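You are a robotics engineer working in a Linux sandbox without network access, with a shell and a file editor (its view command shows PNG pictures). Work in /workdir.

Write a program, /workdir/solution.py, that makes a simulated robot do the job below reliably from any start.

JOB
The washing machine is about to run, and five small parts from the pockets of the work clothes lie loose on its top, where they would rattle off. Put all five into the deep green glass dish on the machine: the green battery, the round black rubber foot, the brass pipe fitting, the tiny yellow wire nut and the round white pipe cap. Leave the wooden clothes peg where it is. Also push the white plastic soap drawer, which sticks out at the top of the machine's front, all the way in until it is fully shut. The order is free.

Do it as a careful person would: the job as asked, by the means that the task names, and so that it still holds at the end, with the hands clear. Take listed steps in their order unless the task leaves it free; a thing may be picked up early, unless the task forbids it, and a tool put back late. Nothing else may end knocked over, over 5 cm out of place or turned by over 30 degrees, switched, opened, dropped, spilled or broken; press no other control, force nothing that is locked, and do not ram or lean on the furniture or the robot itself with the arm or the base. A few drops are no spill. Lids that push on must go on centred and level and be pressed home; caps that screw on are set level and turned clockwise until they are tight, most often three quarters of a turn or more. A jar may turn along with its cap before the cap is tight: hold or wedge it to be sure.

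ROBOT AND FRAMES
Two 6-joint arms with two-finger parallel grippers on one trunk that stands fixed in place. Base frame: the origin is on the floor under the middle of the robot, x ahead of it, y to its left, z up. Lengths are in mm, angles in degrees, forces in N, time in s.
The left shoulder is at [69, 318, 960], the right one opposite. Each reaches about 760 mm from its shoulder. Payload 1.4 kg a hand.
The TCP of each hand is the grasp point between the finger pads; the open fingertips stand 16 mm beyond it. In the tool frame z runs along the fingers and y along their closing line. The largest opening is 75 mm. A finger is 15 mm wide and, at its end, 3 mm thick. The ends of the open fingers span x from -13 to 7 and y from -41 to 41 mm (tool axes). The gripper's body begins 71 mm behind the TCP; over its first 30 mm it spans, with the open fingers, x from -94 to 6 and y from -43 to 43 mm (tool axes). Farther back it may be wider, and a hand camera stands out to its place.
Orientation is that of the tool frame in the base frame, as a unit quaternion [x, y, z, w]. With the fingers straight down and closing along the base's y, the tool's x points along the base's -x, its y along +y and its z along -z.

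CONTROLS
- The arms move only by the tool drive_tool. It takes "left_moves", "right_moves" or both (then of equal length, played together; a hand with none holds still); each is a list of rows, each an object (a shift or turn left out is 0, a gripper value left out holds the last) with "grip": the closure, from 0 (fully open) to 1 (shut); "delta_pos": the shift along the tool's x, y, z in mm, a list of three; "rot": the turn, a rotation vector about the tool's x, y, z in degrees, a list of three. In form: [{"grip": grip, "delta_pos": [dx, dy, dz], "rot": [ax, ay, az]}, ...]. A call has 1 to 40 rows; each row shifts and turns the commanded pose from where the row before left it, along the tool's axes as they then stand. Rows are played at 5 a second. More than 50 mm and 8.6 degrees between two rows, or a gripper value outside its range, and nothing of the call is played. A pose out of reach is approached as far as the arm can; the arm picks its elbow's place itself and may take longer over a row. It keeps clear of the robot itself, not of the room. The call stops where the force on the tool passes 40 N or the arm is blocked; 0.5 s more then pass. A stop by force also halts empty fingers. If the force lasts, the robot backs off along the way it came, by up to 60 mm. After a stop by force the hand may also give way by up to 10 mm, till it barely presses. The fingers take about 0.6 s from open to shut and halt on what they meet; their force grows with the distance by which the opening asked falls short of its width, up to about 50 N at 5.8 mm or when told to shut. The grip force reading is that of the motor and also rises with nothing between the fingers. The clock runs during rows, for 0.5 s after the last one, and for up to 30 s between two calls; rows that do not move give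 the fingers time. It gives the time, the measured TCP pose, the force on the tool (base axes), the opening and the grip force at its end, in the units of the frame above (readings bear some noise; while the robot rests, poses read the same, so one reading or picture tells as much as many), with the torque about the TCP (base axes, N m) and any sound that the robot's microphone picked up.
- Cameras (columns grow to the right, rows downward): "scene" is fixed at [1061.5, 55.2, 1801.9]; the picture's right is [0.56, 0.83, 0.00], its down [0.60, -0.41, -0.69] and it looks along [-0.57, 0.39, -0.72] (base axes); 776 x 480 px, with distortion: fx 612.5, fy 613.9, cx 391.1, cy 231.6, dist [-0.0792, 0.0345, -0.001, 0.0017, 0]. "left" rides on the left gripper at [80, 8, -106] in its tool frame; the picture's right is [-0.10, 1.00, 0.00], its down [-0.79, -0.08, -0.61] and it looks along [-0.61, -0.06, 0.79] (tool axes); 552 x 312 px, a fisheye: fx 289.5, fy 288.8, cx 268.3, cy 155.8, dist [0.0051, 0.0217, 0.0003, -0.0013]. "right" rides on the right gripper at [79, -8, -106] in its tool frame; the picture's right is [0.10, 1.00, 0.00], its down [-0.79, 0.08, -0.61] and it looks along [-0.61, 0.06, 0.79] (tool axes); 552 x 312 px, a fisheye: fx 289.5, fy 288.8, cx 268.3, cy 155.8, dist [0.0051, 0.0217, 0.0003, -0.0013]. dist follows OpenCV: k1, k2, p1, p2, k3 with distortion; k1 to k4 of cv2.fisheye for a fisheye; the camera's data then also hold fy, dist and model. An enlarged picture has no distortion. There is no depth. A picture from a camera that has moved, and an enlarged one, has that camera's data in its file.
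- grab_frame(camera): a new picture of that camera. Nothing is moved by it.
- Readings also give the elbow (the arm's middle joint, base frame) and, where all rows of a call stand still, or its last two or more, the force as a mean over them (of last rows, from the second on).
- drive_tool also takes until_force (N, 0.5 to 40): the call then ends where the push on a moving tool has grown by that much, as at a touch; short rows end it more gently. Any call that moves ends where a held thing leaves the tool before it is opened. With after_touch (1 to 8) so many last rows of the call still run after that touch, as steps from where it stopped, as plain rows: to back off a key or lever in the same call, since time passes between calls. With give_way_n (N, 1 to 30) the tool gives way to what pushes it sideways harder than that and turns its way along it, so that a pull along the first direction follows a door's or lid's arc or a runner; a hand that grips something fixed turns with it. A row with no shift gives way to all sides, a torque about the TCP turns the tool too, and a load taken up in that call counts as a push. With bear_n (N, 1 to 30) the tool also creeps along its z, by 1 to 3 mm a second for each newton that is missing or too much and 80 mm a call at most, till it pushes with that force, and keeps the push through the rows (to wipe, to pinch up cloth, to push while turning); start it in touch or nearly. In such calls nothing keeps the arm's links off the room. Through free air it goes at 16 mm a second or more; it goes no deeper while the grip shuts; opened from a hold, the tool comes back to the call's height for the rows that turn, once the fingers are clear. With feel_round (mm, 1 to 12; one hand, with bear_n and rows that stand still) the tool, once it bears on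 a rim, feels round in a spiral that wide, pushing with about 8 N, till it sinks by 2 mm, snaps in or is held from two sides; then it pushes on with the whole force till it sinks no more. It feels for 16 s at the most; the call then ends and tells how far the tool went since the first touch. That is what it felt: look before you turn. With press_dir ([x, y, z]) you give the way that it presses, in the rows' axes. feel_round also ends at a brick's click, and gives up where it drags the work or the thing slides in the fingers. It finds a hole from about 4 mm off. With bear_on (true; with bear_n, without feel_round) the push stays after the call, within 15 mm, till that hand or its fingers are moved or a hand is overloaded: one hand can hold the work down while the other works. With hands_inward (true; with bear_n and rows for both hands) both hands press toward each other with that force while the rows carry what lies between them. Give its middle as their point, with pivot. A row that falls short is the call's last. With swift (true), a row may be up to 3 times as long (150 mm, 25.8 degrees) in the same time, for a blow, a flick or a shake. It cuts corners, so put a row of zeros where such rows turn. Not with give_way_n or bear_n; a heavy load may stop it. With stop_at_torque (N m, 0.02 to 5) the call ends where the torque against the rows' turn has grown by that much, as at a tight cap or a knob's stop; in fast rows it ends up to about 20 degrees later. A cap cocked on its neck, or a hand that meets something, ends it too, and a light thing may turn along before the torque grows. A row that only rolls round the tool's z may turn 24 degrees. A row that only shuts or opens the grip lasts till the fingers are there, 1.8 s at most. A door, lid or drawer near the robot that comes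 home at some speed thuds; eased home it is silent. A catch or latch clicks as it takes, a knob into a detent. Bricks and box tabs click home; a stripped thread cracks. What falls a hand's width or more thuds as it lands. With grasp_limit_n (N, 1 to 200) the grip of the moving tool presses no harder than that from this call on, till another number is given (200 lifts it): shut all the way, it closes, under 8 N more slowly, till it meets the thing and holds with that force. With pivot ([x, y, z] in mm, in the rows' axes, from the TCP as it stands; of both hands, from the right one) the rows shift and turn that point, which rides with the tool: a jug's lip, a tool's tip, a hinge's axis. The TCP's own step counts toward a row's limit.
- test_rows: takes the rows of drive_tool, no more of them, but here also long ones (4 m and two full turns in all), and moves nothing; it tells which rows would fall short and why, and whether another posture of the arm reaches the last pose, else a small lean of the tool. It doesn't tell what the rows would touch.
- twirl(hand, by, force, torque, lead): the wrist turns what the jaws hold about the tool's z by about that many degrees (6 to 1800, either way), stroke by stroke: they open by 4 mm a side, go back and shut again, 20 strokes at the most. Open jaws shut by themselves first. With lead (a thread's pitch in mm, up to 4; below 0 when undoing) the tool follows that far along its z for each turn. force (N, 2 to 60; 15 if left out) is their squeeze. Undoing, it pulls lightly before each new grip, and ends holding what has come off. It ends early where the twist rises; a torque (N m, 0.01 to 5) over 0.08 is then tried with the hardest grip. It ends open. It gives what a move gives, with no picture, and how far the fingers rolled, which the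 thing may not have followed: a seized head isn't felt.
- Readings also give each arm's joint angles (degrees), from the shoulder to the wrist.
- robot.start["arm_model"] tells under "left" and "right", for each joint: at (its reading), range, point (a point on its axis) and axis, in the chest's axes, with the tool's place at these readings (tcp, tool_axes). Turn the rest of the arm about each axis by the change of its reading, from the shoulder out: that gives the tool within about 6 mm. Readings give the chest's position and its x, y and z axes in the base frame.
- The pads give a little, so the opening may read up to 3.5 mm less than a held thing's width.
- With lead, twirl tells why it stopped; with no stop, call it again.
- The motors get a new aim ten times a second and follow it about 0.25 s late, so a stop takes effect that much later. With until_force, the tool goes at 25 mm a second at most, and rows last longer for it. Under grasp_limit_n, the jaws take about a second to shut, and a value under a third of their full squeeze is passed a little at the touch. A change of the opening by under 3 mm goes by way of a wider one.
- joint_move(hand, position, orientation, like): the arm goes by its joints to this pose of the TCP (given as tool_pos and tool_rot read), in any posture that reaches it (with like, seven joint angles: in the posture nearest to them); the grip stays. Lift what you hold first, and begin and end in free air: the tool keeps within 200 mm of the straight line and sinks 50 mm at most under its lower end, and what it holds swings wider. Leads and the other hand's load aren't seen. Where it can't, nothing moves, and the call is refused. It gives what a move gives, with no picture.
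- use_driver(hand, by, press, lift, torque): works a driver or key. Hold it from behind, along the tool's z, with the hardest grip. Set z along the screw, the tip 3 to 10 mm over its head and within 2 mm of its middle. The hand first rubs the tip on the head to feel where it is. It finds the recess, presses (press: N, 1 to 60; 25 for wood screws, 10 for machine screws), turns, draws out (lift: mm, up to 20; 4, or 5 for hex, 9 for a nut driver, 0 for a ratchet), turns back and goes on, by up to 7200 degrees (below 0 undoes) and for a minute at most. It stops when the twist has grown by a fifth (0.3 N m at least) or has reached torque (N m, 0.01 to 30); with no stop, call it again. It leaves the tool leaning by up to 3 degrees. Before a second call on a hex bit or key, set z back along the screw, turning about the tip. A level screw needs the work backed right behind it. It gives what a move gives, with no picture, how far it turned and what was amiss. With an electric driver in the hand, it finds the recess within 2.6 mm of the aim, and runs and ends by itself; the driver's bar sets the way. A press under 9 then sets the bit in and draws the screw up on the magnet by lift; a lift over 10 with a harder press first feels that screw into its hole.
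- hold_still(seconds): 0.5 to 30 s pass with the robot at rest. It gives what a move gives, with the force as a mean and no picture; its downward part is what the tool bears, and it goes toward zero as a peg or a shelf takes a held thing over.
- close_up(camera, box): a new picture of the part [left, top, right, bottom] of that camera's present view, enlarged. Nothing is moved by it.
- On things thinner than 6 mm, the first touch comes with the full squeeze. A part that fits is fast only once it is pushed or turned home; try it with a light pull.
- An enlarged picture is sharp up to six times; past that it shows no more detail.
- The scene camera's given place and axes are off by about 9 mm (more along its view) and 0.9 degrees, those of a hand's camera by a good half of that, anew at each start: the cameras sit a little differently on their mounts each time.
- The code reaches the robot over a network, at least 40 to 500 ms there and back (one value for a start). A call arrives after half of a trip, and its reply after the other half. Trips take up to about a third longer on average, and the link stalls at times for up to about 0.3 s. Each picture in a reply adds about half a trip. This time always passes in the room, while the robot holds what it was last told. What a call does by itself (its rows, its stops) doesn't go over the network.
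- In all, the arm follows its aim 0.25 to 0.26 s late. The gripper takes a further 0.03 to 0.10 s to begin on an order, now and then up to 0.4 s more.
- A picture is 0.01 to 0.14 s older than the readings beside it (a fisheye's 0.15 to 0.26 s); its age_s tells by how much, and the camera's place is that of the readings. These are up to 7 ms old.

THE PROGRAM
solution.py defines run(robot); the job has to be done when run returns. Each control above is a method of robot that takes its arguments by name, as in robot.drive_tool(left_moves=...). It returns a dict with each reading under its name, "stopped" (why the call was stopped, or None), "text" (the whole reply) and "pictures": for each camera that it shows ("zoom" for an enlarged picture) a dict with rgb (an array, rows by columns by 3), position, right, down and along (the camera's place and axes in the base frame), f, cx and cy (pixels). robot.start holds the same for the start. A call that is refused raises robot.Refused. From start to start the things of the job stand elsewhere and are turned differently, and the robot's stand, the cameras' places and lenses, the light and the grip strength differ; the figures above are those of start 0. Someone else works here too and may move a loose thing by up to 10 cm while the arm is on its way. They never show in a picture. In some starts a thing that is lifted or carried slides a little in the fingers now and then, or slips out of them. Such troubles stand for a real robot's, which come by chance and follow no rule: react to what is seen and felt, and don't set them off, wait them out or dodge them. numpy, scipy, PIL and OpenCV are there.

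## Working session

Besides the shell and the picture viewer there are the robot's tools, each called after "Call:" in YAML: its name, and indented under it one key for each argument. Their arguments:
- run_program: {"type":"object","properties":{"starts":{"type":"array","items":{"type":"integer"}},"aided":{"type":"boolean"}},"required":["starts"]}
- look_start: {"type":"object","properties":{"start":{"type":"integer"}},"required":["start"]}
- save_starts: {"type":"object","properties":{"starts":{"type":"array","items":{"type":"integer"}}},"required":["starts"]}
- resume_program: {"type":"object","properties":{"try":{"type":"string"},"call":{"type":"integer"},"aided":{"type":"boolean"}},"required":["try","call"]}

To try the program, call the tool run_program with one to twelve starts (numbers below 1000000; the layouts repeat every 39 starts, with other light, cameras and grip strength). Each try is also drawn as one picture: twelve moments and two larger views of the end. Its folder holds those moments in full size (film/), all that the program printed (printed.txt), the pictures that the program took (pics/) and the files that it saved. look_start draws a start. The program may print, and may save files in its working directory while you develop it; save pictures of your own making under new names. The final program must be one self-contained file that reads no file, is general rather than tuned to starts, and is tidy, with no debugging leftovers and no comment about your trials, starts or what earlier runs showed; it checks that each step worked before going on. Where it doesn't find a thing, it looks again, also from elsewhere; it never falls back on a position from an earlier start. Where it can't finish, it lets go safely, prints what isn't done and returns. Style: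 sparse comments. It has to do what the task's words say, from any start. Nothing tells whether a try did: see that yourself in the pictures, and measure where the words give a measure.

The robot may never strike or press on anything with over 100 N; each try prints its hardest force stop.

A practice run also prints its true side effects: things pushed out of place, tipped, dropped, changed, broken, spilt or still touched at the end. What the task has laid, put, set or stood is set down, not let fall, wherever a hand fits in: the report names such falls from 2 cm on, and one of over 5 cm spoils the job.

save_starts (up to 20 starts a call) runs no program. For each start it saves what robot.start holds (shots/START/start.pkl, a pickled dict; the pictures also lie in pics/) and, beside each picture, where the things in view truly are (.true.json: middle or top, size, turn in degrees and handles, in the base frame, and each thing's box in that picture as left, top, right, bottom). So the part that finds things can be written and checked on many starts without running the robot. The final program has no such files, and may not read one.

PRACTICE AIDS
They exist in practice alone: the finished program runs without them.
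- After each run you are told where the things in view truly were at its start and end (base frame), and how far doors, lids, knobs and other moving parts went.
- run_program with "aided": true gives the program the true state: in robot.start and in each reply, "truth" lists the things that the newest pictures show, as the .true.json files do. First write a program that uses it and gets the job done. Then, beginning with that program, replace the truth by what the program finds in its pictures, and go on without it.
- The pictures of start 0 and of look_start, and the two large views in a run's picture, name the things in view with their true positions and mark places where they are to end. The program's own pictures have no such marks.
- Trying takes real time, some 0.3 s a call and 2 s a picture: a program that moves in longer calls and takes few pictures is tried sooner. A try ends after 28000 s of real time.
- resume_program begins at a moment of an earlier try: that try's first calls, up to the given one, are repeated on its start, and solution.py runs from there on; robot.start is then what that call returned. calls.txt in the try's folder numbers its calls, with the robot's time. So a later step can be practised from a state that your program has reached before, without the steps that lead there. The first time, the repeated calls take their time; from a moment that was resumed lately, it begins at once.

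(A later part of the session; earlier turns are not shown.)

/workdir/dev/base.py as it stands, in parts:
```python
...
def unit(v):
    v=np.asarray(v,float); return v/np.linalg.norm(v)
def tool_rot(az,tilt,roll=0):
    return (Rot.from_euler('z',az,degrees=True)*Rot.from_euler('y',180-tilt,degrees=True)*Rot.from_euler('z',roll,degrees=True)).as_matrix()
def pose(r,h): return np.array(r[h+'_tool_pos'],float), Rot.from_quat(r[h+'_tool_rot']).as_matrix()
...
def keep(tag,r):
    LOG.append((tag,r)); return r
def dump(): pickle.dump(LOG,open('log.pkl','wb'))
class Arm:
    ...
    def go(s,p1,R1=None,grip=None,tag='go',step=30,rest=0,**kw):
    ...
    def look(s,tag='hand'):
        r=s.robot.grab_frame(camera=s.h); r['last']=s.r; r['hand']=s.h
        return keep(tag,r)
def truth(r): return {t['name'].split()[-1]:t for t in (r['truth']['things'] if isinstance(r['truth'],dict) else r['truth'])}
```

Call:
run_program:
  starts: [0]
  aided: true

```text
start 0: the program ran to its end; ended at 48 s after 39 calls; force stops 0; side effects: none; picture: runs/004_start0/film.png
truly, at the start (base frame, mm): small battery middle [566.0, 429.0, 857.0], turned -164.0 degrees; glass dish middle [605.0, 604.0, 893.0], turned 113.0 degrees; chair foot middle [468.0, 498.0, 863.0], turned 7.0 degrees; brass nipple middle [425.0, 527.0, 868.0], turned 43.0 degrees; wire nut middle [446.0, 569.0, 861.0], turned -172.0 degrees; pipe cap middle [369.0, 614.0, 861.0], turned 4.0 degrees; washing machine soap drawer middle [362.0, 483.0, 770.0], slid to 100.0 (shut 0.0, open 200.0); washing machine program dial middle [495.0, 361.0, 776.0], turned to -0.0 degrees (shut 0.0, open 315.0)
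truly, at the end (base frame, mm): small battery middle [566.0, 429.0, 857.0], turned -164.0 degrees; glass dish middle [602.0, 597.0, 893.0], turned 119.0 degrees; chair foot middle [631.0, 611.0, 867.0], turned -74.0 degrees; brass nipple middle [585.0, 608.0, 863.0], turned 113.0 degrees; wire nut middle [446.0, 569.0, 861.0], turned -172.0 degrees; pipe cap middle [369.0, 614.0, 861.0], turned 4.0 degrees; washing machine soap drawer middle [362.0, 483.0, 770.0], slid to 100.0 (shut 0.0, open 200.0); clothes peg middle [706.0, 496.0, 855.0], turned 45.0 degrees; washing machine program dial middle [495.0, 361.0, 776.0], turned to -0.0 degrees (shut 0.0, open 315.0); washing machine power button middle [611.0, 257.0, 760.0], slid to -0.0 (shut 0.0, open 2.0)
truly, parts that move: washing machine soap drawer slides from 0 (shut) to 200 (open) mm: 100 at the start, 100 to 100 on the way, 100 at the end; washing machine program dial turns from 0 (shut) to 315 (open) degrees: -0 at the start, -0 to -0 on the way, -0 at the end; washing machine power button slides from 0 (shut) to 2 (open) mm: -0 at the start, -0 to -0 on the way, -0 at the end; washing machine start button slides from 0 (shut) to 2 (open) mm: -0 at the start, -0 to -0 on the way, -0 at the end
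go 1.4 cmd [188.2 626.  982.2] err [ 0.6 -0.5 -8.6] [-0.8  0.5  0. ] [-1.5, -2.3, -3.6] 75.0 None
go 4.7 cmd [ 468.  498. 1020.] err [-1.5 -2.9  3.8] [ 0.  -0.2 -0.2] [-4.6, -2.2, -3.5] 55.9 None
go 6.5 cmd [468. 498. 960.] err [ 2.1 -0.6 -1.4] [-0.4  0.5 -0.1] [4.1, 2.0, 2.4] 55.9 None
go 8.3 cmd [468. 498. 920.] err [ 1.7 -0.5  2.4] [-0.1 -0.  -0.1] [2.6, 2.3, 0.6] 55.9 None
go 10.7 cmd [468. 498. 876.] err [0.5 0.3 7.2] [ 0.2 -0.6 -0.1] [-1.2, -0.9, 1.9] 55.9 None
go 13.3 cmd [468. 498. 876.] err [0.1 0.7 5.3] [ 0.2 -0.5 -0.1] [-0.7, 0.3, 1.3] 26.2 None
go 15.0 cmd [468. 498. 996.] err [ -0.5  -1.5 -10.8] [-0.6  1.  -0.2] [0.1, 0.8, -2.7] 26.2 None
go 17.3 cmd [605. 604. 990.] err [-2.5 -1.9  6.3] [ 0.5 -1.1 -0.3] [-9.6, -5.7, -3.3] 26.2 None
go 19.5 cmd [605. 604. 950.] err [ 0.4 -0.8 -2.5] [-0.1  0.3 -0.2] [9.7, 5.6, 2.6] 26.2 None
go 21.5 cmd [605. 604. 950.] err [-2.4 -1.8 -9.8] [-0.6  1.  -0.2] [6.6, 4.2, 1.0] 37.4 None

right_elbow: [201.6, -299.3, 1197.4]
left joints allow a turn about the tool's z of: [120.0, -120.0]
chest position: [-0.0, 0.1, 959.9]
chest axes: [[1.0, 0.0, 0.0], [0.0, 1.0, 0.0], [0.0, 0.0, 1.0]]
go 22.9 cmd [ 605.  604. 1000.] err [ 0.4 -0.9 -3.6] [ 0.7 -1.4 -0. ] [-6.3, -3.7, -1.8] 37.4 None
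go 25.6 cmd [ 425.  527. 1020.] err [  5.   -1.4 -10.9] [ 0.6 -0.9 -0.3] [5.1, 2.4, 3.3] 56.2 None
go 27.5 cmd [425. 527. 960.] err [  1.3  -1.8 -12.4] [ 0.1 -0.1 -0.1] [3.7, 1.6, 1.4] 56.2 None
go 29.2 cmd [425. 527. 920.] err [ 2.  -1.  -4.7] [ 0.7 -1.  -0. ] [0.6, -0.1, 2.9] 56.2 None
go 31.6 cmd [425. 527. 876.] err [ 2.1 -0.7 -2.9] [ 0.7 -0.9 -0.1] [0.6, -0.2, 4.7] 56.1 None
go 34.8 cmd [425. 527. 876.] err [ 2.1  1.4 -3.1] [ 1.2 -1.   0.2] [-2.0, -0.8, 2.8] 17.9 None
go 36.6 cmd [425. 527. 996.] err [ -1.8  -3.2 -21.1] [-0.3  1.2  0. ] [-1.5, -0.4, -3.1] 17.9 None
go 39.1 cmd [605. 604. 990.] err [-1.1 -3.3 -8.7] [-0.2 -0.2  0.4] [-11.3, -6.4, -4.5] 17.9 None
go 42.2 cmd [605. 604. 905.] err [8.1 4.2 2.9] [ 0.9 -2.3  0.3] [7.9, 4.4, 3.7] 17.9 None
go 45.0 cmd [605. 604. 905.] err [9.6 6.3 5.8] [ 1.5 -3.1  0.6] [0.1, -0.6, 0.8] 38.1 None

right_elbow: [201.6, -299.3, 1197.4]
left joints allow a turn about the tool's z of: [120.0, -120.0]
chest position: [-0.0, 0.1, 959.9]
chest axes: [[1.0, 0.0, 0.0], [0.0, 1.0, 0.0], [0.0, 0.0, 1.0]]
go 47.2 cmd [ 605.  604. 1000.] err [ 0.1 -1.7 -7.1] [ 0.5 -1.2  0.3] [-8.7, -5.2, -2.6] 38.1 None
```

```bash
cd /workdir; cat > dev/sheet.py <<'EOF'
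import sys,pickle,numpy as np,cv2
from PIL import Image
def sheet(Z,cols,path='view/a.png',w=552):
    h=int(Z[0].shape[0]*w/Z[0].shape[1])
    Z=[cv2.resize(z,(w,h),interpolation=cv2.INTER_AREA) for z in Z]
    while len(Z)%cols: Z.append(Z[0]*0)
    Image.fromarray(np.vstack([np.hstack(Z[i:i+cols]) for i in range(0,len(Z),cols)])).save(path)
if __name__=='__main__':
    L=pickle.load(open(sys.argv[1]+'/log.pkl','rb'))
    sheet([list(r['pictures'].values())[0]['rgb'] for t,r in L if t==sys.argv[2]],int(sys.argv[3]),w=int(sys.argv[4]))
EOF
python3 dev/sheet.py runs/004_start0 hand 4 480
```

```text
(no output)
```

View /workdir/view/a.png

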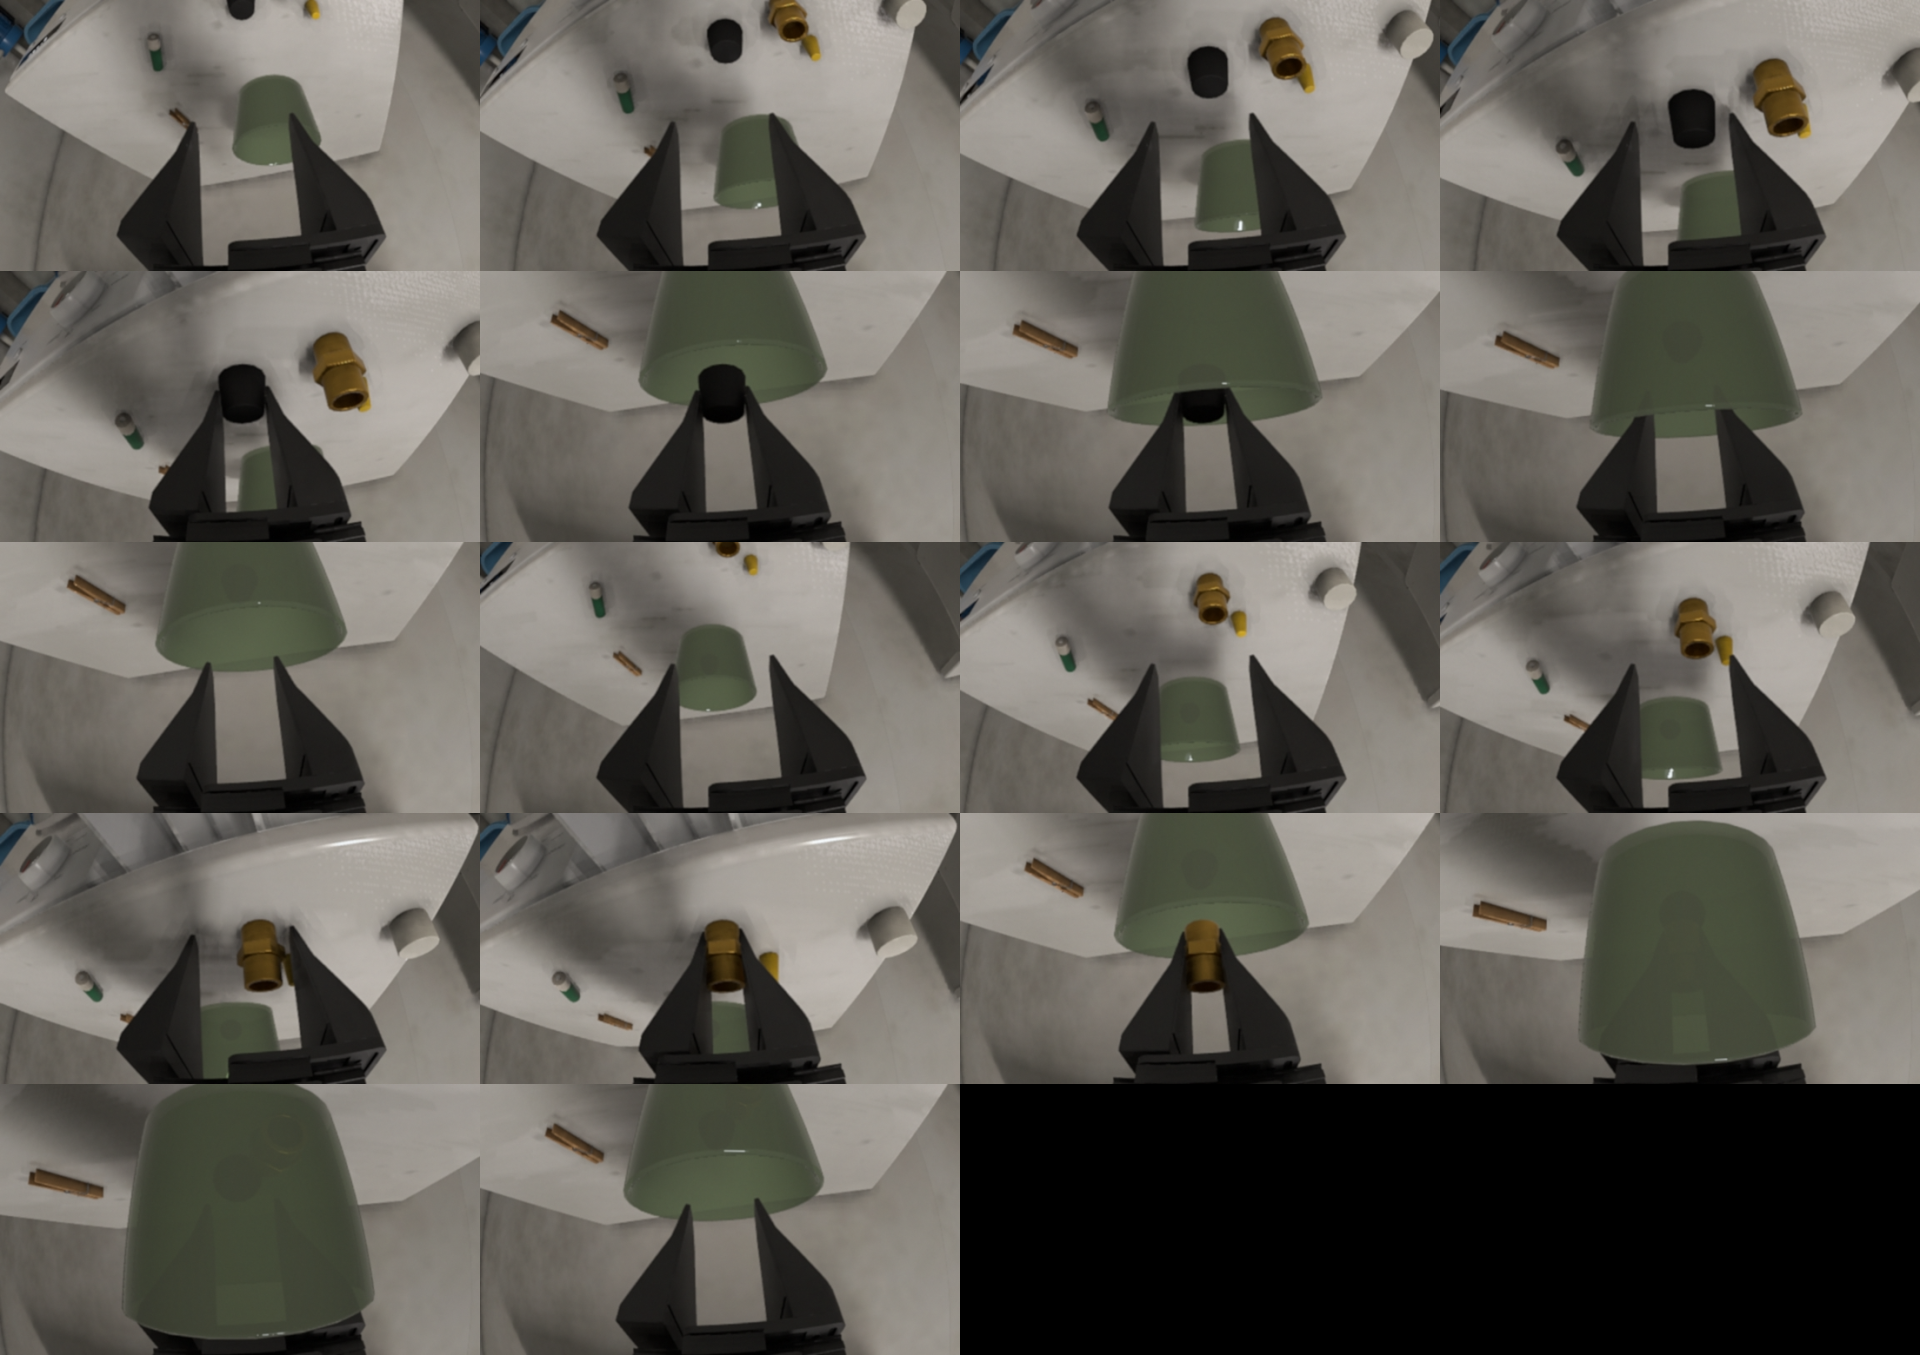

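```bash
cd /workdir; cat >> dev/base.py <<'EOF'
def cam_axes(c): return np.array([c['right'],c['down'],c['along']],float).T
def proj_local(c,d):
    d=np.asarray(d,float); m=c.get('model'); k=c.get('dist')
    if m=='fisheye':
        r=np.hypot(d[...,0],d[...,1])+1e-9; t=np.arctan2(r,d[...,2]); t2=t*t
        s=t*(1+t2*(k[0]+t2*(k[1]+t2*(k[2]+t2*k[3]))))/r; x,y=d[...,0]*s,d[...,1]*s
    else:
        x,y=d[...,0]/d[...,2],d[...,1]/d[...,2]
        if m=='radial':
            r2=x*x+y*y; s=1+r2*(k[0]+r2*(k[1]+r2*k[4]))
            x,y=x*s+2*k[2]*x*y+k[3]*(r2+2*x*x),y*s+k[2]*(r2+2*y*y)+2*k[3]*x*y
    return np.stack([c['cx']+c['f']*x,c['cy']+c.get('fy',c['f'])*y],-1)
def proj(c,P): return proj_local(c,(np.asarray(P,float)-c['position'])@cam_axes(c))
EOF
cat > dev/ov.py <<'EOF'
exec(open('dev/base.py').read())
import sys; sys.path.insert(0,'dev')
from sheet import sheet
L=pickle.load(open('runs/004_start0/log.pkl','rb'))
Z=[]
for t,r in L:
    if t!='hand': continue
    c=r['pictures']['left']; im=cv2.resize(c['rgb'],None,fx=2,fy=2,interpolation=cv2.INTER_CUBIC)
    for n,th in truth(r).items():
        if 'size' not in th: continue
        b=th.get('box')
        if len(Z)==0: print(th)
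        if b is not None: cv2.rectangle(im,(b[0]*2,b[1]*2),(b[2]*2,b[3]*2),(255,0,255),1)
        u=proj(c,th['centre'])*2; cv2.circle(im,(int(u[0]),int(u[1])),4,(255,0,0),-1)
    Z.append(im)
sheet([Z[i] for i in (1,3,9,12)],2,w=800)
EOF
python3 dev/ov.py
```

```text
{'name': 'small battery', 'centre': [566.0, 429.0, 857.0], 'size': [50.0, 14.0, 14.0], 'yaw': -164.0, 'tilt': 0, 'foot_top_z': [850.0, 864.0]}
{'name': 'glass dish', 'centre': [605.0, 604.0, 893.0], 'size': [120.0, 114.0, 85.0], 'yaw': 113.0, 'tilt': 0, 'foot_top_z': [850.0, 935.0]}
{'name': 'chair foot', 'centre': [468.0, 498.0, 863.0], 'size': [30.0, 30.0, 26.0], 'yaw': 7.0, 'tilt': 0, 'foot_top_z': [850.0, 876.0]}
{'name': 'brass nipple', 'centre': [425.0, 527.0, 868.0], 'size': [21.0, 18.0, 36.0], 'yaw': 43.0, 'tilt': 0, 'foot_top_z': [850.0, 886.0]}
{'name': 'wire nut', 'centre': [446.0, 569.0, 861.0], 'size': [16.0, 16.0, 22.0], 'yaw': -172.0, 'tilt': 0, 'foot_top_z': [850.0, 872.0]}
{'name': 'pipe cap', 'centre': [369.0, 614.0, 861.0], 'size': [30.0, 30.0, 22.0], 'yaw': 4.0, 'tilt': 0, 'foot_top_z': [850.0, 872.0]}
{'name': 'clothes peg', 'centre': [706.0, 496.0, 855.0], 'size': [72.0, 12.0, 10.0], 'yaw': 45.0, 'tilt': 0, 'foot_top_z': [850.0, 860.0]}
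```

View /workdir/view/a.png

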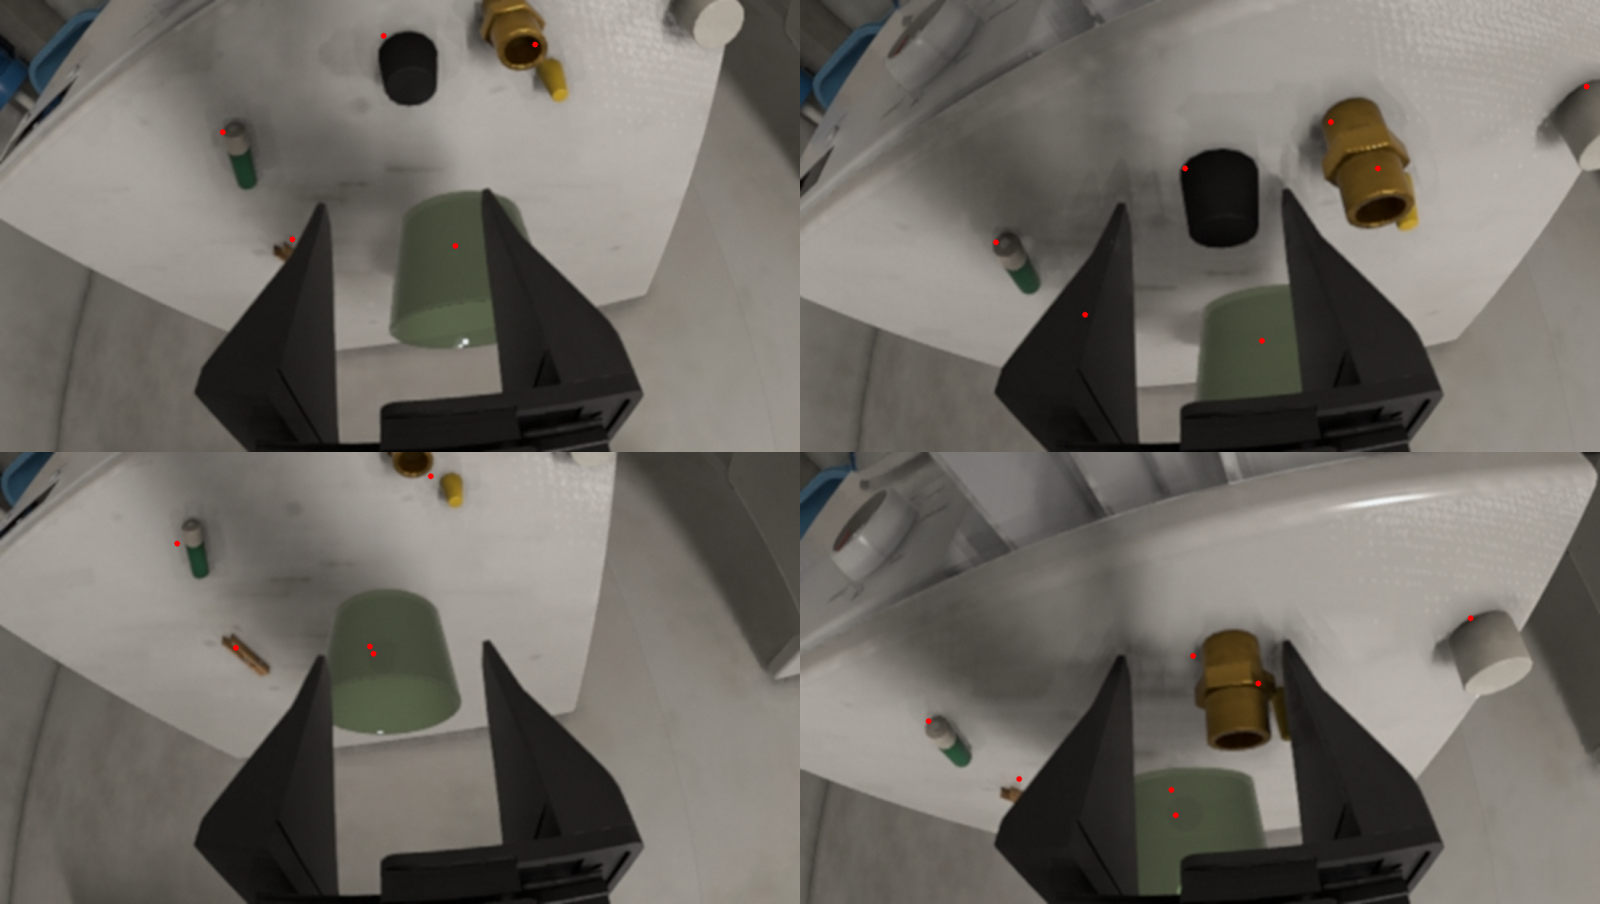

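```bash
cd /workdir; cat dev/base.py > solution.py; cat >> solution.py <<'EOF'
def run(robot):
    h='right'; a=Arm(robot,h)
    import builtins
    a.go(a.cp+[0,0,100]); R=tool_rot(0,45)
    a.go([700,-300,950],R)
    def step(d,n=1,**kw):
        row={'delta_pos':[float(x) for x in a.cR.T@np.array(d,float)/n]}
        r=robot.drive_tool(right_moves=[row]*n,**kw); a.cp=a.cp+d; a.r=r
        return pose(r,h)[0]
    def series(name,d,k,n=1):
        E=[step(d,n)-a.cp for i in range(k)]
        print(name,' '.join('(%.1f %.1f %.1f)'%tuple(e) for e in E))
    series('zero',[0,0,0],2)
    series('tiny',[0,0.05,0],6)
    series('down3',[0,0,-3],8)
    series('tiny5',[0,0.25,0],4,5)
    series('up3',[0,0,3],8)
    series('fwd3',[3,0,0],6)
    series('back3',[-3,0,0],6)
    series('y3',[0,3,0],4)
    series('down60',[0,0,-60],1,4)
    series('tiny',[0,0.05,0],6)
    series('up60',[0,0,60],1,4)
    series('tiny1',[0,1,0],6)
    for tgt in ([690,-280,880],[560,-250,900],[715,-300,870]):
        tgt=np.array(tgt,float); p=step(tgt-a.cp,8); E=[p-tgt]
        for i in range(7):
            p=step(0.6*(tgt-p)); E.append(p-tgt)
        print('servo',' '.join('(%.1f %.1f %.1f)'%tuple(e) for e in E),a.cp-tgt)
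EOF
```

```text
(no output)
```

Call:
run_program:
  starts: [0]
  aided: true

```text
start 0: the program crashed; ended at 66 s after 62 calls; force stops 6, the hardest at 40 N; side effects: none; picture: runs/005_start0/film.png
truly, at the start (base frame, mm): small battery middle [566.0, 429.0, 857.0], turned -164.0 degrees; glass dish middle [605.0, 604.0, 893.0], turned 113.0 degrees; chair foot middle [468.0, 498.0, 863.0], turned 7.0 degrees; brass nipple middle [425.0, 527.0, 868.0], turned 43.0 degrees; wire nut middle [446.0, 569.0, 861.0], turned -172.0 degrees; pipe cap middle [369.0, 614.0, 861.0], turned 4.0 degrees; washing machine soap drawer middle [362.0, 483.0, 770.0], slid to 100.0 (shut 0.0, open 200.0); washing machine program dial middle [495.0, 361.0, 776.0], turned to -0.0 degrees (shut 0.0, open 315.0)
truly, at the end (base frame, mm): small battery middle [566.0, 429.0, 857.0], turned -164.0 degrees; glass dish middle [605.0, 604.0, 893.0], turned 113.0 degrees; chair foot middle [468.0, 498.0, 863.0], turned 7.0 degrees; brass nipple middle [425.0, 527.0, 868.0], turned 43.0 degrees; wire nut middle [446.0, 569.0, 861.0], turned -172.0 degrees; pipe cap middle [369.0, 614.0, 861.0], turned 4.0 degrees; washing machine soap drawer middle [362.0, 483.0, 770.0], slid to 100.0 (shut 0.0, open 200.0); washing machine program dial middle [495.0, 361.0, 776.0], turned to -0.0 degrees (shut 0.0, open 315.0)
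truly, parts that move: washing machine soap drawer slides from 0 (shut) to 200 (open) mm: 100 at the start, 100 to 100 on the way, 100 at the end; washing machine program dial turns from 0 (shut) to 315 (open) degrees: -0 at the start, -0 to -0 on the way, -0 at the end
go 1.4 cmd [ 397.4 -300.9  983.5] err [ 0.7  0.2 -7.4] [-0.1  0.7  0.1] [-2.4, 0.0, -3.1] 74.9 None
go 4.5 cmd [ 700. -300.  950.] err [-3.7 -1.5  9.7] [-0.1 -0.6  0.1] [-11.4, 0.0, -0.9] 74.9 None
zero (-21.9 -0.5 -35.1) (-44.7 -0.7 -95.1)
tiny (-40.6 -0.7 -89.2) (-38.8 -0.4 -86.2) (-39.0 -0.8 -86.4) (-39.1 -1.0 -86.2) (-39.0 -1.1 -86.1) (-38.5 -0.1 -84.9)
down3 (-37.6 -0.9 -82.0) (-38.0 -0.8 -79.5) (-39.9 -0.5 -80.7) (-40.2 -0.7 -81.3) (-40.7 -0.7 -82.1) (-40.7 -0.8 -82.7) (-41.9 -0.4 -81.4) (-42.7 -0.5 -82.7)
tiny5 (-43.0 -0.7 -82.8) (-42.7 -0.6 -82.0) (-42.7 -0.3 -81.8) (-40.3 0.1 -76.0)
up3 (-38.8 0.3 -71.6) (-35.7 -0.0 -64.5) (-35.9 -0.3 -64.3) (-36.1 -0.0 -64.8) (-35.8 0.3 -65.8) (-36.2 -0.3 -68.2) (-34.1 -0.2 -65.4) (-35.7 -0.2 -68.2)
fwd3 (-53.7 -0.5 -100.2) (-58.3 -0.5 -101.4) (-67.2 -0.9 -109.1) (-76.5 -2.1 -124.0) (-73.1 -0.6 -105.8) (-85.1 -0.5 -118.9)
back3 (-90.4 -0.7 -133.6) (-84.7 -0.4 -129.4) (-84.3 -0.7 -125.0) (-86.0 -0.7 -126.0) (-85.4 -0.4 -125.8) (-85.3 -0.7 -124.4)
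y3 (-86.2 -1.8 -125.8) (-86.2 -1.5 -125.1) (-86.5 -1.5 -124.4) (-86.5 -0.9 -124.0)
down60 (-104.6 -1.6 -116.3)
tiny (-107.0 -1.6 -118.3) (-107.8 -1.2 -119.0) (-108.0 -1.1 -119.2) (-107.9 -1.1 -119.0) (-107.9 -1.2 -119.0) (-107.2 -0.7 -118.7)
up60 (-84.6 -0.3 -114.0)
tiny1 (-81.4 -0.9 -110.1) (-81.3 -1.9 -110.0) (-81.0 -1.4 -111.0) (-81.1 -1.3 -111.4) (-81.1 -2.3 -111.2) (-81.1 -1.3 -111.3)
Traceback (most recent call last):
  File "solution.py", line 79, in run
    p=step(0.6*(tgt-p)); E.append(p-tgt)
  File "solution.py", line 59, in step
    r=robot.drive_tool(right_moves=[row]*n,**kw); a.cp=a.cp+d; a.r=r
Refused: row 1 steps farther than a row can; nothing moved
```

```bash
cd /workdir; head -40 runs/005_start0/calls.txt | cut -c1-220
```

```text
1 1.4 s drive_tool
2 4.5 s drive_tool
3 5.8 s drive_tool
4 6.9 s drive_tool
5 7.8 s drive_tool
6 8.7 s drive_tool
7 9.6 s drive_tool
8 10.5 s drive_tool
9 11.4 s drive_tool
10 12.3 s drive_tool
11 13.2 s drive_tool
12 14.1 s drive_tool
13 15.0 s drive_tool
14 15.9 s drive_tool
15 16.8 s drive_tool
16 17.7 s drive_tool
17 18.6 s drive_tool
18 19.4 s drive_tool
19 21.1 s drive_tool
20 22.8 s drive_tool
21 24.5 s drive_tool
22 26.2 s drive_tool
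23 27.1 s drive_tool
24 28.0 s drive_tool
25 28.9 s drive_tool
26 29.8 s drive_tool
27 30.7 s drive_tool
28 31.6 s drive_tool
29 32.5 s drive_tool
30 33.4 s drive_tool
31 34.4 s drive_tool
32 35.6 s drive_tool
33 36.8 s drive_tool
34 38.2 s drive_tool
35 39.1 s drive_tool
36 40.5 s drive_tool
37 41.4 s drive_tool
38 42.3 s drive_tool
39 43.2 s drive_tool
40 44.2 s drive_tool
```

View /workdir/runs/005_start0/film.png

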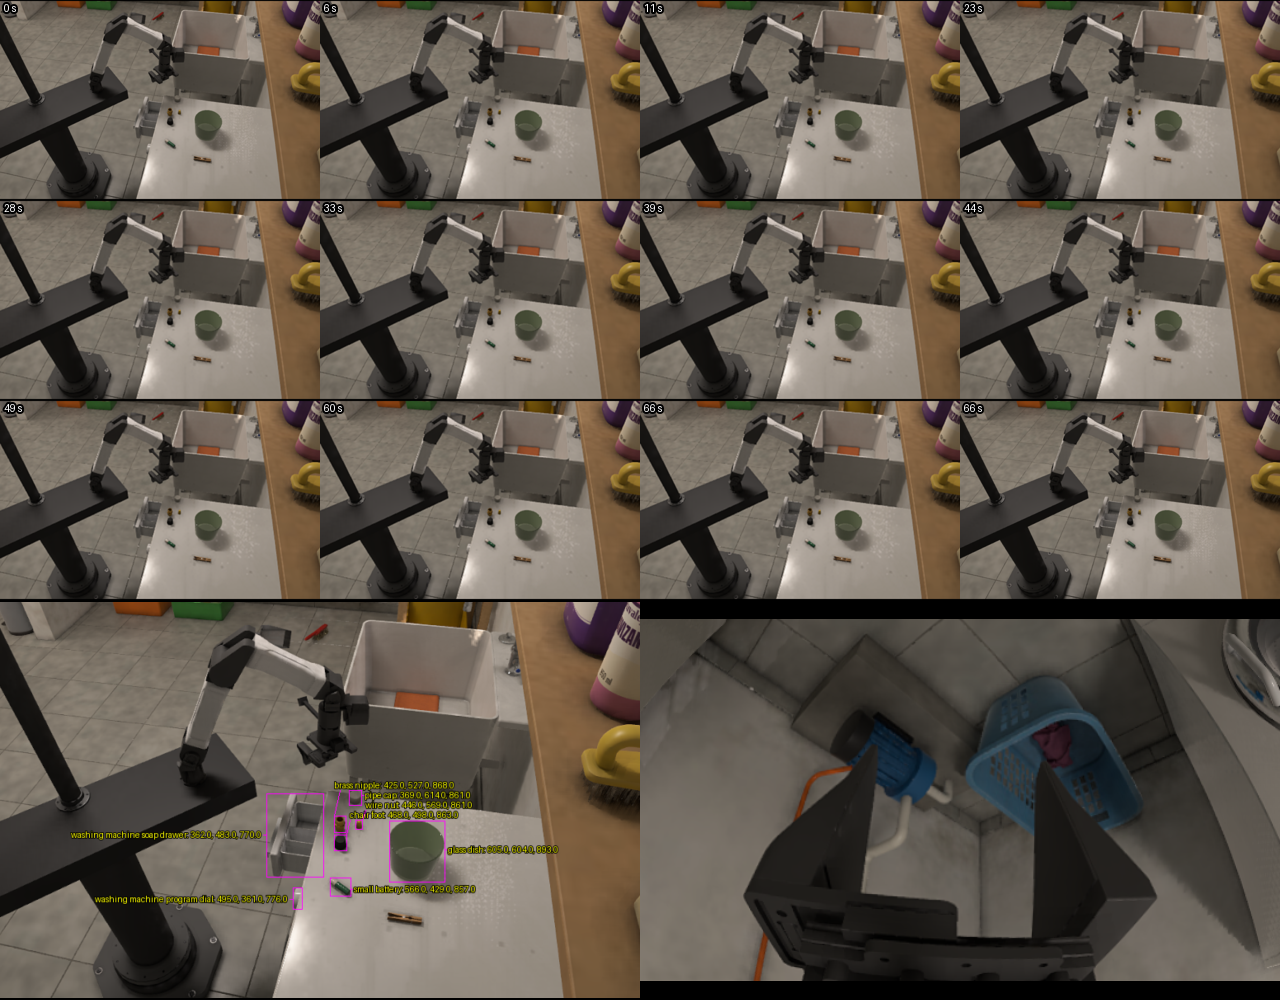

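```bash
cd /workdir; cat dev/base.py > solution.py; cat >> solution.py <<'EOF'
def run(robot):
    h='right'; a=Arm(robot,h)
    a.go(a.cp+[0,0,100]); R=tool_rot(0,45)
    a.go([670,-300,950],R)
    def step(d,n=1,**kw):
        row={'delta_pos':[float(x) for x in a.cR.T@np.array(d,float)/n]}
        r=robot.drive_tool(right_moves=[row]*n,**kw); a.cp=a.cp+d; a.r=r
        print(d,a.cp,pose(r,h)[0]-a.cp,r['right_force'],r['right_joint angles'][1:5],r['stopped'],[l for l in r['text'].split('\n') if not l.startswith(('left','right','chest','t:'))])
    for i in range(6):
        step([5,0,0]); step([0,0,0])
    step([0,0,0]); step([-5,0,0])
EOF
```

```text
(no output)
```

Call:
run_program:
  starts: [0]
  aided: true

```text
start 0: the program ran to its end; ended at 18 s after 16 calls; force stops 1, the hardest at 40 N; side effects: none; picture: runs/006_start0/film.png
truly, at the start (base frame, mm): small battery middle [566.0, 429.0, 857.0], turned -164.0 degrees; glass dish middle [605.0, 604.0, 893.0], turned 113.0 degrees; chair foot middle [468.0, 498.0, 863.0], turned 7.0 degrees; brass nipple middle [425.0, 527.0, 868.0], turned 43.0 degrees; wire nut middle [446.0, 569.0, 861.0], turned -172.0 degrees; pipe cap middle [369.0, 614.0, 861.0], turned 4.0 degrees; washing machine soap drawer middle [362.0, 483.0, 770.0], slid to 100.0 (shut 0.0, open 200.0); washing machine program dial middle [495.0, 361.0, 776.0], turned to -0.0 degrees (shut 0.0, open 315.0)
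truly, at the end (base frame, mm): small battery middle [566.0, 429.0, 857.0], turned -164.0 degrees; glass dish middle [605.0, 604.0, 893.0], turned 113.0 degrees; chair foot middle [468.0, 498.0, 863.0], turned 7.0 degrees; brass nipple middle [425.0, 527.0, 868.0], turned 43.0 degrees; wire nut middle [446.0, 569.0, 861.0], turned -172.0 degrees; pipe cap middle [369.0, 614.0, 861.0], turned 4.0 degrees; washing machine soap drawer middle [362.0, 483.0, 770.0], slid to 100.0 (shut 0.0, open 200.0); washing machine program dial middle [495.0, 361.0, 776.0], turned to -0.0 degrees (shut 0.0, open 315.0)
truly, parts that move: washing machine soap drawer slides from 0 (shut) to 200 (open) mm: 100 at the start, 100 to 100 on the way, 100 at the end; washing machine program dial turns from 0 (shut) to 315 (open) degrees: -0 at the start, -0 to -0 on the way, -0 at the end
go 1.4 cmd [ 397.4 -300.9  983.5] err [ 0.7  0.2 -7.4] [-0.1  0.7  0.1] [-2.4, 0.0, -3.1] 74.9 None
go 4.1 cmd [ 670. -300.  950.] err [-1.2 -2.2  6.4] [-0.  -0.2  0.1] [-13.3, 0.1, -2.3] 74.9 None
[5, 0, 0] [ 675. -300.  950.] [ 0.3 -1.4  6.9] [-15.2, -0.3, -2.1] [50.5, 0.0, 46.9, 37.0] None []
[0, 0, 0] [ 675. -300.  950.] [ 0.3 -1.3  7.2] [-9.2, 0.1, -2.0] [50.4, 0.0, 46.9, 37.0] None []
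[5, 0, 0] [ 680. -300.  950.] [ 0.  -0.6  5.6] [-12.9, -0.3, -3.0] [52.3, 0.0, 43.7, 38.3] None []
[0, 0, 0] [ 680. -300.  950.] [ 0.1 -0.6  5.8] [-8.8, -0.6, -3.2] [52.3, 0.0, 43.7, 38.3] None []
[5, 0, 0] [ 685. -300.  950.] [-0.4 -0.3  3.2] [-16.1, -0.1, -3.7] [55.0, 0.0, 39.1, 40.6] None []
[0, 0, 0] [ 685. -300.  950.] [ 0.3 -0.7  5.6] [-9.8, -0.5, -2.8] [55.0, 0.0, 38.8, 40.6] None []
[5, 0, 0] [ 690. -300.  950.] [ 2.4 -1.2 10.1] [-14.5, -0.5, -4.1] [57.2, 0.0, 34.0, 42.2] None []
[0, 0, 0] [ 690. -300.  950.] [ 0.4 -1.4  8.4] [-14.3, -0.3, -2.8] [57.3, 0.0, 34.0, 42.8] None []
[5, 0, 0] [ 695. -300.  950.] [ -4.9  -1.2 -11.9] [-36.3, 1.1, -13.4] [61.9, 0.0, 28.3, 46.7] None []
[0, 0, 0] [ 695. -300.  950.] [-15.6  -1.  -37.8] [-4.5, -0.1, -4.0] [62.7, 0.0, 30.7, 47.7] None []
[5, 0, 0] [ 700. -300.  950.] [-31.7  -1.  -63.4] [-5.6, -0.3, -3.6] [64.3, 0.0, 31.5, 49.5] stopped in row 1 (right hand): the force on the tool passed its limit at 40 N (the readings are from after the stop); the commanded pose is now the measured one ['stops so far: 1, the hardest at 40 N', 'stopped in row 1 (right hand): the force on the tool passed its limit at 40 N (the readings are from after the stop); the commanded pose is now the measured one']
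[0, 0, 0] [ 700. -300.  950.] [-25.1  -0.5 -44.2] [9.8, -0.1, 1.2] [62.9, 0.0, 31.1, 48.5] None ['stops so far: 1, the hardest at 40 N']
[0, 0, 0] [ 700. -300.  950.] [-25.1  -0.5 -44.3] [9.4, -0.5, 2.3] [62.9, 0.0, 31.2, 48.5] None ['stops so far: 1, the hardest at 40 N']
[-5, 0, 0] [ 695. -300.  950.] [-27.6  -0.5 -53.5] [15.8, -0.6, 1.7] [61.3, 0.0, 35.5, 47.2] None ['stops so far: 1, the hardest at 40 N']
```

```bash
cd /workdir; cat dev/base.py > solution.py; cat >> solution.py <<'EOF'
def run(robot):
    keep('start',robot.start); cam=robot.start['pictures']['scene']
    def zoom(c,half,tag='z'):
        u,v=proj(cam,c); s=half*cam['f']/np.linalg.norm(np.array(c)-cam['position'])
        return keep(tag,robot.close_up(camera='scene',box=[int(max(0,u-s*1.6)),int(max(0,v-s)),int(min(775,u+s*1.6)),int(min(479,v+s))]))
    T=truth(robot.start); D=np.array(T['dish']['centre'])
    h='left' if D[1]>0 else 'right'; a=Arm(robot,h); B=np.array([60,300 if h=='left' else -300,0])
    az=lambda p:np.degrees(np.arctan2(p[1]-B[1],p[0]-B[0]))
    H=np.array(T['drawer']['handles'][0]); ax=-unit(T['drawer']['axis'])
    zoom(H+ax*60,130); zoom(D,90)
    for n in ('nipple','battery','cap'): zoom(T[n]['centre'],70)
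    a.go(a.cp+[0,0,100])
    for name in ('foot','nipple','nut','cap','battery'):
        c=np.array(T[name]['centre']); R=tool_rot(az(c) if name!='battery' else -70,25 if name!='cap' else 40)
        a.go([c[0],c[1],940],R,grip=0.25,rest=2); a.look()
        a.go([c[0],c[1],900],R,rest=2); a.look()
        r=robot.close_up(camera=h,box=[160,30,390,160]); r['last']=a.r; keep('hz',r)
        a.go([c[0],c[1],866],R,rest=2,step=10); a.look()
        a.go(a.cp,grip=1,grasp_limit_n=20); a.look()
        a.go(a.cp+[0,0,80],tool_rot(az(c),45))
        R=tool_rot(az(D),45)
        a.go([D[0],D[1],985],R,rest=2)
        a.go(a.cp,grip=0.4,rest=3); print([l for l in a.r['text'].split('\n') if not l.startswith(('left','right','chest','t:'))]); a.look()
    R=tool_rot(np.degrees(np.arctan2(ax[1],ax[0])),50)
    P=H-ax*30; P[2]=800
    a.go(P+[0,0,170],R,grip=1); a.look(); zoom(D,90); a.go(P+[0,0,60]); a.look(); a.go(P,step=15); a.look()
    for i in range(10): a.go(a.cp+ax*15,step=5)
    a.look(); zoom(H+ax*60,130)
    a.go(a.cp-ax*60); a.look(); a.go(a.cp+[0,0,150]); a.look(); zoom(H+ax*60,130)
    dump()
EOF
```

```text
(no output)
```

Call:
run_program:
  starts: [20]
  aided: true

```text
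start 20: the program ran to its end; ended at 100 s after 95 calls; force stops 0; side effects: green dish was pushed out of place; picture: runs/007_start20/film.png
truly, at the start (base frame, mm): small battery middle [356.0, -583.0, 857.0], turned -81.0 degrees; glass dish middle [544.0, -587.0, 893.0], turned -15.0 degrees; chair foot middle [435.0, -540.0, 863.0], turned 131.0 degrees; brass nipple middle [501.0, -473.0, 868.0], turned -45.0 degrees; wire nut middle [593.0, -436.0, 861.0], turned -14.0 degrees; pipe cap middle [665.0, -438.0, 861.0], turned 12.0 degrees; washing machine soap drawer middle [483.0, -362.0, 770.0], slid to 100.0 (shut 0.0, open 200.0); washing machine start button middle [183.0, -685.0, 760.0], slid to -0.0 (shut 0.0, open 2.0); washing machine power button middle [257.0, -611.0, 760.0], slid to -0.0 (shut 0.0, open 2.0); washing machine program dial middle [361.0, -495.0, 776.0], turned to -0.0 degrees (shut 0.0, open 315.0); clothes peg middle [495.0, -707.0, 855.0], turned -45.0 degrees
truly, at the end (base frame, mm): glass dish middle [515.0, -617.0, 893.0], turned -47.0 degrees; chair foot middle [515.0, -648.0, 867.0], turned -105.0 degrees; brass nipple middle [496.0, -456.0, 868.0], turned -72.0 degrees; wire nut middle [481.0, -404.0, 861.0], turned -51.0 degrees; pipe cap middle [488.0, -625.0, 869.0], turned -160.0 degrees; washing machine soap drawer middle [553.0, -432.0, 770.0], slid to -0.0 (shut 0.0, open 200.0); washing machine program dial middle [361.0, -495.0, 776.0], turned to -0.0 degrees (shut 0.0, open 315.0); washing machine power button middle [257.0, -611.0, 760.0], slid to -0.0 (shut 0.0, open 2.0); clothes peg middle [495.0, -707.0, 855.0], turned -45.0 degrees
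truly, parts that move: washing machine soap drawer slides from 0 (shut) to 200 (open) mm: 100 at the start, -0 to 100 on the way, -0 at the end; washing machine start button slides from 0 (shut) to 2 (open) mm: -0 at the start, -0 to -0 on the way, -0 at the end; washing machine power button slides from 0 (shut) to 2 (open) mm: -0 at the start, -0 to -0 on the way, -0 at the end; washing machine program dial turns from 0 (shut) to 315 (open) degrees: -0 at the start, -0 to -0 on the way, -0 at the end; washing machine door turns from 0 (shut) to 130 (open) degrees: 0 at the start, 0 to 0 on the way, 0 at the end
 4.2] [-0.2 -0.2 -0.1] [5.3, -0.3, 1.1] 29.0 None
go 57.5 cmd [ 665. -438.  946.] err [ -1.4   0.2 -11.8] [0.1 1.3 0. ] [-6.3, 2.1, -3.0] 29.0 None
go 59.9 cmd [ 544. -587.  985.] err [ 0.3 -2.2 -5. ] [ 0.4  0.5 -0.1] [10.0, -6.0, 3.4] 29.0 None
go 61.5 cmd [ 544. -587.  985.] err [ 1.  -1.3 -5.4] [ 0.3  0.8 -0.2] [5.0, -3.5, 1.8] 44.7 None
['heard: thud']
go 64.0 cmd [ 356. -583.  940.] err [ 0.8 -0.3  0.4] [0.1 0.2 0.3] [3.4, -2.8, 0.0] 55.9 None
go 65.6 cmd [ 356. -583.  900.] err [1.5 0.3 7.4] [-0.5 -0.5  0.3] [0.4, -0.1, 3.4] 55.9 None
go 67.7 cmd [ 356. -583.  866.] err [0.7 0.  6.1] [-0.3 -0.4  0.3] [-0.1, -1.0, 1.1] 55.9 None
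go 71.5 cmd [ 356. -583.  866.] err [ 0.5 -0.7  3.7] [-0.4 -0.4  0. ] [-1.6, 0.2, 1.4] 13.2 None
go 73.2 cmd [ 356. -583.  946.] err [-2.   1.9 -2.3] [ 0.5  0.6 -0. ] [3.4, -2.6, 0.8] 13.2 None
go 75.7 cmd [ 544. -587.  985.] err [-1.9 -1.5  1.8] [-0.2 -0.4 -0.4] [-6.7, 3.4, -2.2] 13.2 None
go 77.3 cmd [ 544. -587.  985.] err [-1.9 -1.5  2. ] [-0.3 -0.3 -0.2] [-5.7, 3.5, -2.4] 45.3 None
['heard: thud']
go 80.4 cmd [ 390.8 -262.8  970. ] err [ 0.7 -0.7 -3.6] [0.1 0.6 0.2] [-2.3, -3.1, -3.6] 0.0 None
go 82.2 cmd [ 390.8 -262.8  860. ] err [1.  1.2 3.7] [ 0.4 -0.1  0.2] [-0.5, -0.5, 2.6] 0.0 None
go 83.8 cmd [ 390.8 -262.8  800. ] err [1.6 1.4 2.7] [ 0.5 -0.4  0. ] [-0.2, 0.5, 2.5] 0.0 None
go 85.3 cmd [ 401.4 -273.4  800. ] err [-3.2 -0.4  0.9] [-0.3  0.1 -0.2] [-4.9, -2.8, 2.1] 0.0 None
go 86.6 cmd [ 412. -284.  800.] err [-3.4 -0.1  0. ] [-0.2  0.1 -0.3] [-3.8, 0.2, 1.0] 0.0 None
go 87.8 cmd [ 422.6 -294.6  800. ] err [-6.7  2.6 -0.6] [-0.1  0.7  0.2] [-5.0, 0.6, 1.8] 0.0 None
go 89.0 cmd [ 433.2 -305.2  800. ] err [-8.   3.8 -1.9] [0.2 1.2 0.7] [-3.5, 1.4, 2.0] 0.0 None
go 90.2 cmd [ 443.8 -315.8  800. ] err [-7.6  3.4 -1.7] [0.1 1.3 0.5] [-5.1, 1.7, 2.5] 0.0 None
go 91.4 cmd [ 454.4 -326.4  800. ] err [-7.6  3.2 -2.4] [0.  1.3 0.4] [-5.0, 0.7, 2.2] 0.0 None
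go 92.6 cmd [ 465. -337.  800.] err [-8.7  4.3 -2.7] [0.1 1.6 0.5] [-1.8, 2.5, 1.4] 0.0 None
go 93.8 cmd [ 475.6 -347.6  800. ] err [-8.9  4.4 -2.7] [0.3 1.6 0.6] [-5.3, 1.3, 1.7] 0.0 None
go 95.0 cmd [ 486.2 -358.2  800. ] err [-7.9  3.4 -2.8] [0.2 1.5 0.5] [-5.1, 1.3, 1.9] 0.0 None
go 96.3 cmd [ 496.9 -368.9  800. ] err [-11.4   7.1  -3.6] [0.2 2.1 0.8] [-7.3, 2.7, 2.8] 0.0 None
go 97.8 cmd [ 454.4 -326.4  800. ] err [-2.6  0.3 -5.4] [0.1 0.7 0.1] [5.4, -0.2, -4.4] 0.0 None
go 99.5 cmd [ 454.4 -326.4  950. ] err [-3.   0.3 -5.4] [0.1 0.9 0.1] [0.4, -1.0, -3.0] 0.0 None
```

```bash
cd /workdir; python3 - <<'EOF'
import sys,pickle; sys.path.insert(0,'dev')
from sheet import sheet
L=pickle.load(open('runs/007_start20/log.pkl','rb'))
g=lambda tag:[list(r['pictures'].values())[0] for t,r in L if t==tag]
Z=g('z');H=g('hand');HZ=g('hz')
print({k:(v if k!='rgb' else v.shape) for k,v in HZ[0].items()})
sheet([Z[i]['rgb'] for i in (0,1,2,4,5,7)]+[HZ[3]['rgb'],H[-6]['rgb'],H[-5]['rgb'],H[-4]['rgb'],H[-3]['rgb'],H[-1]['rgb']],3,w=620)
EOF
```

```text
{'position': array([ 332.9, -484.7,  966.3]), 'right': array([ 0.4549,  0.8895, -0.0416]), 'down': array([ 0.4163, -0.1712,  0.893 ]), 'along': array([ 0.7872, -0.4236, -0.4482]), 'f': 615.3, 'cx': 257.9, 'cy': 423.3, 'age_s': 0.221, 'rgb': (552, 552, 3)}
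```

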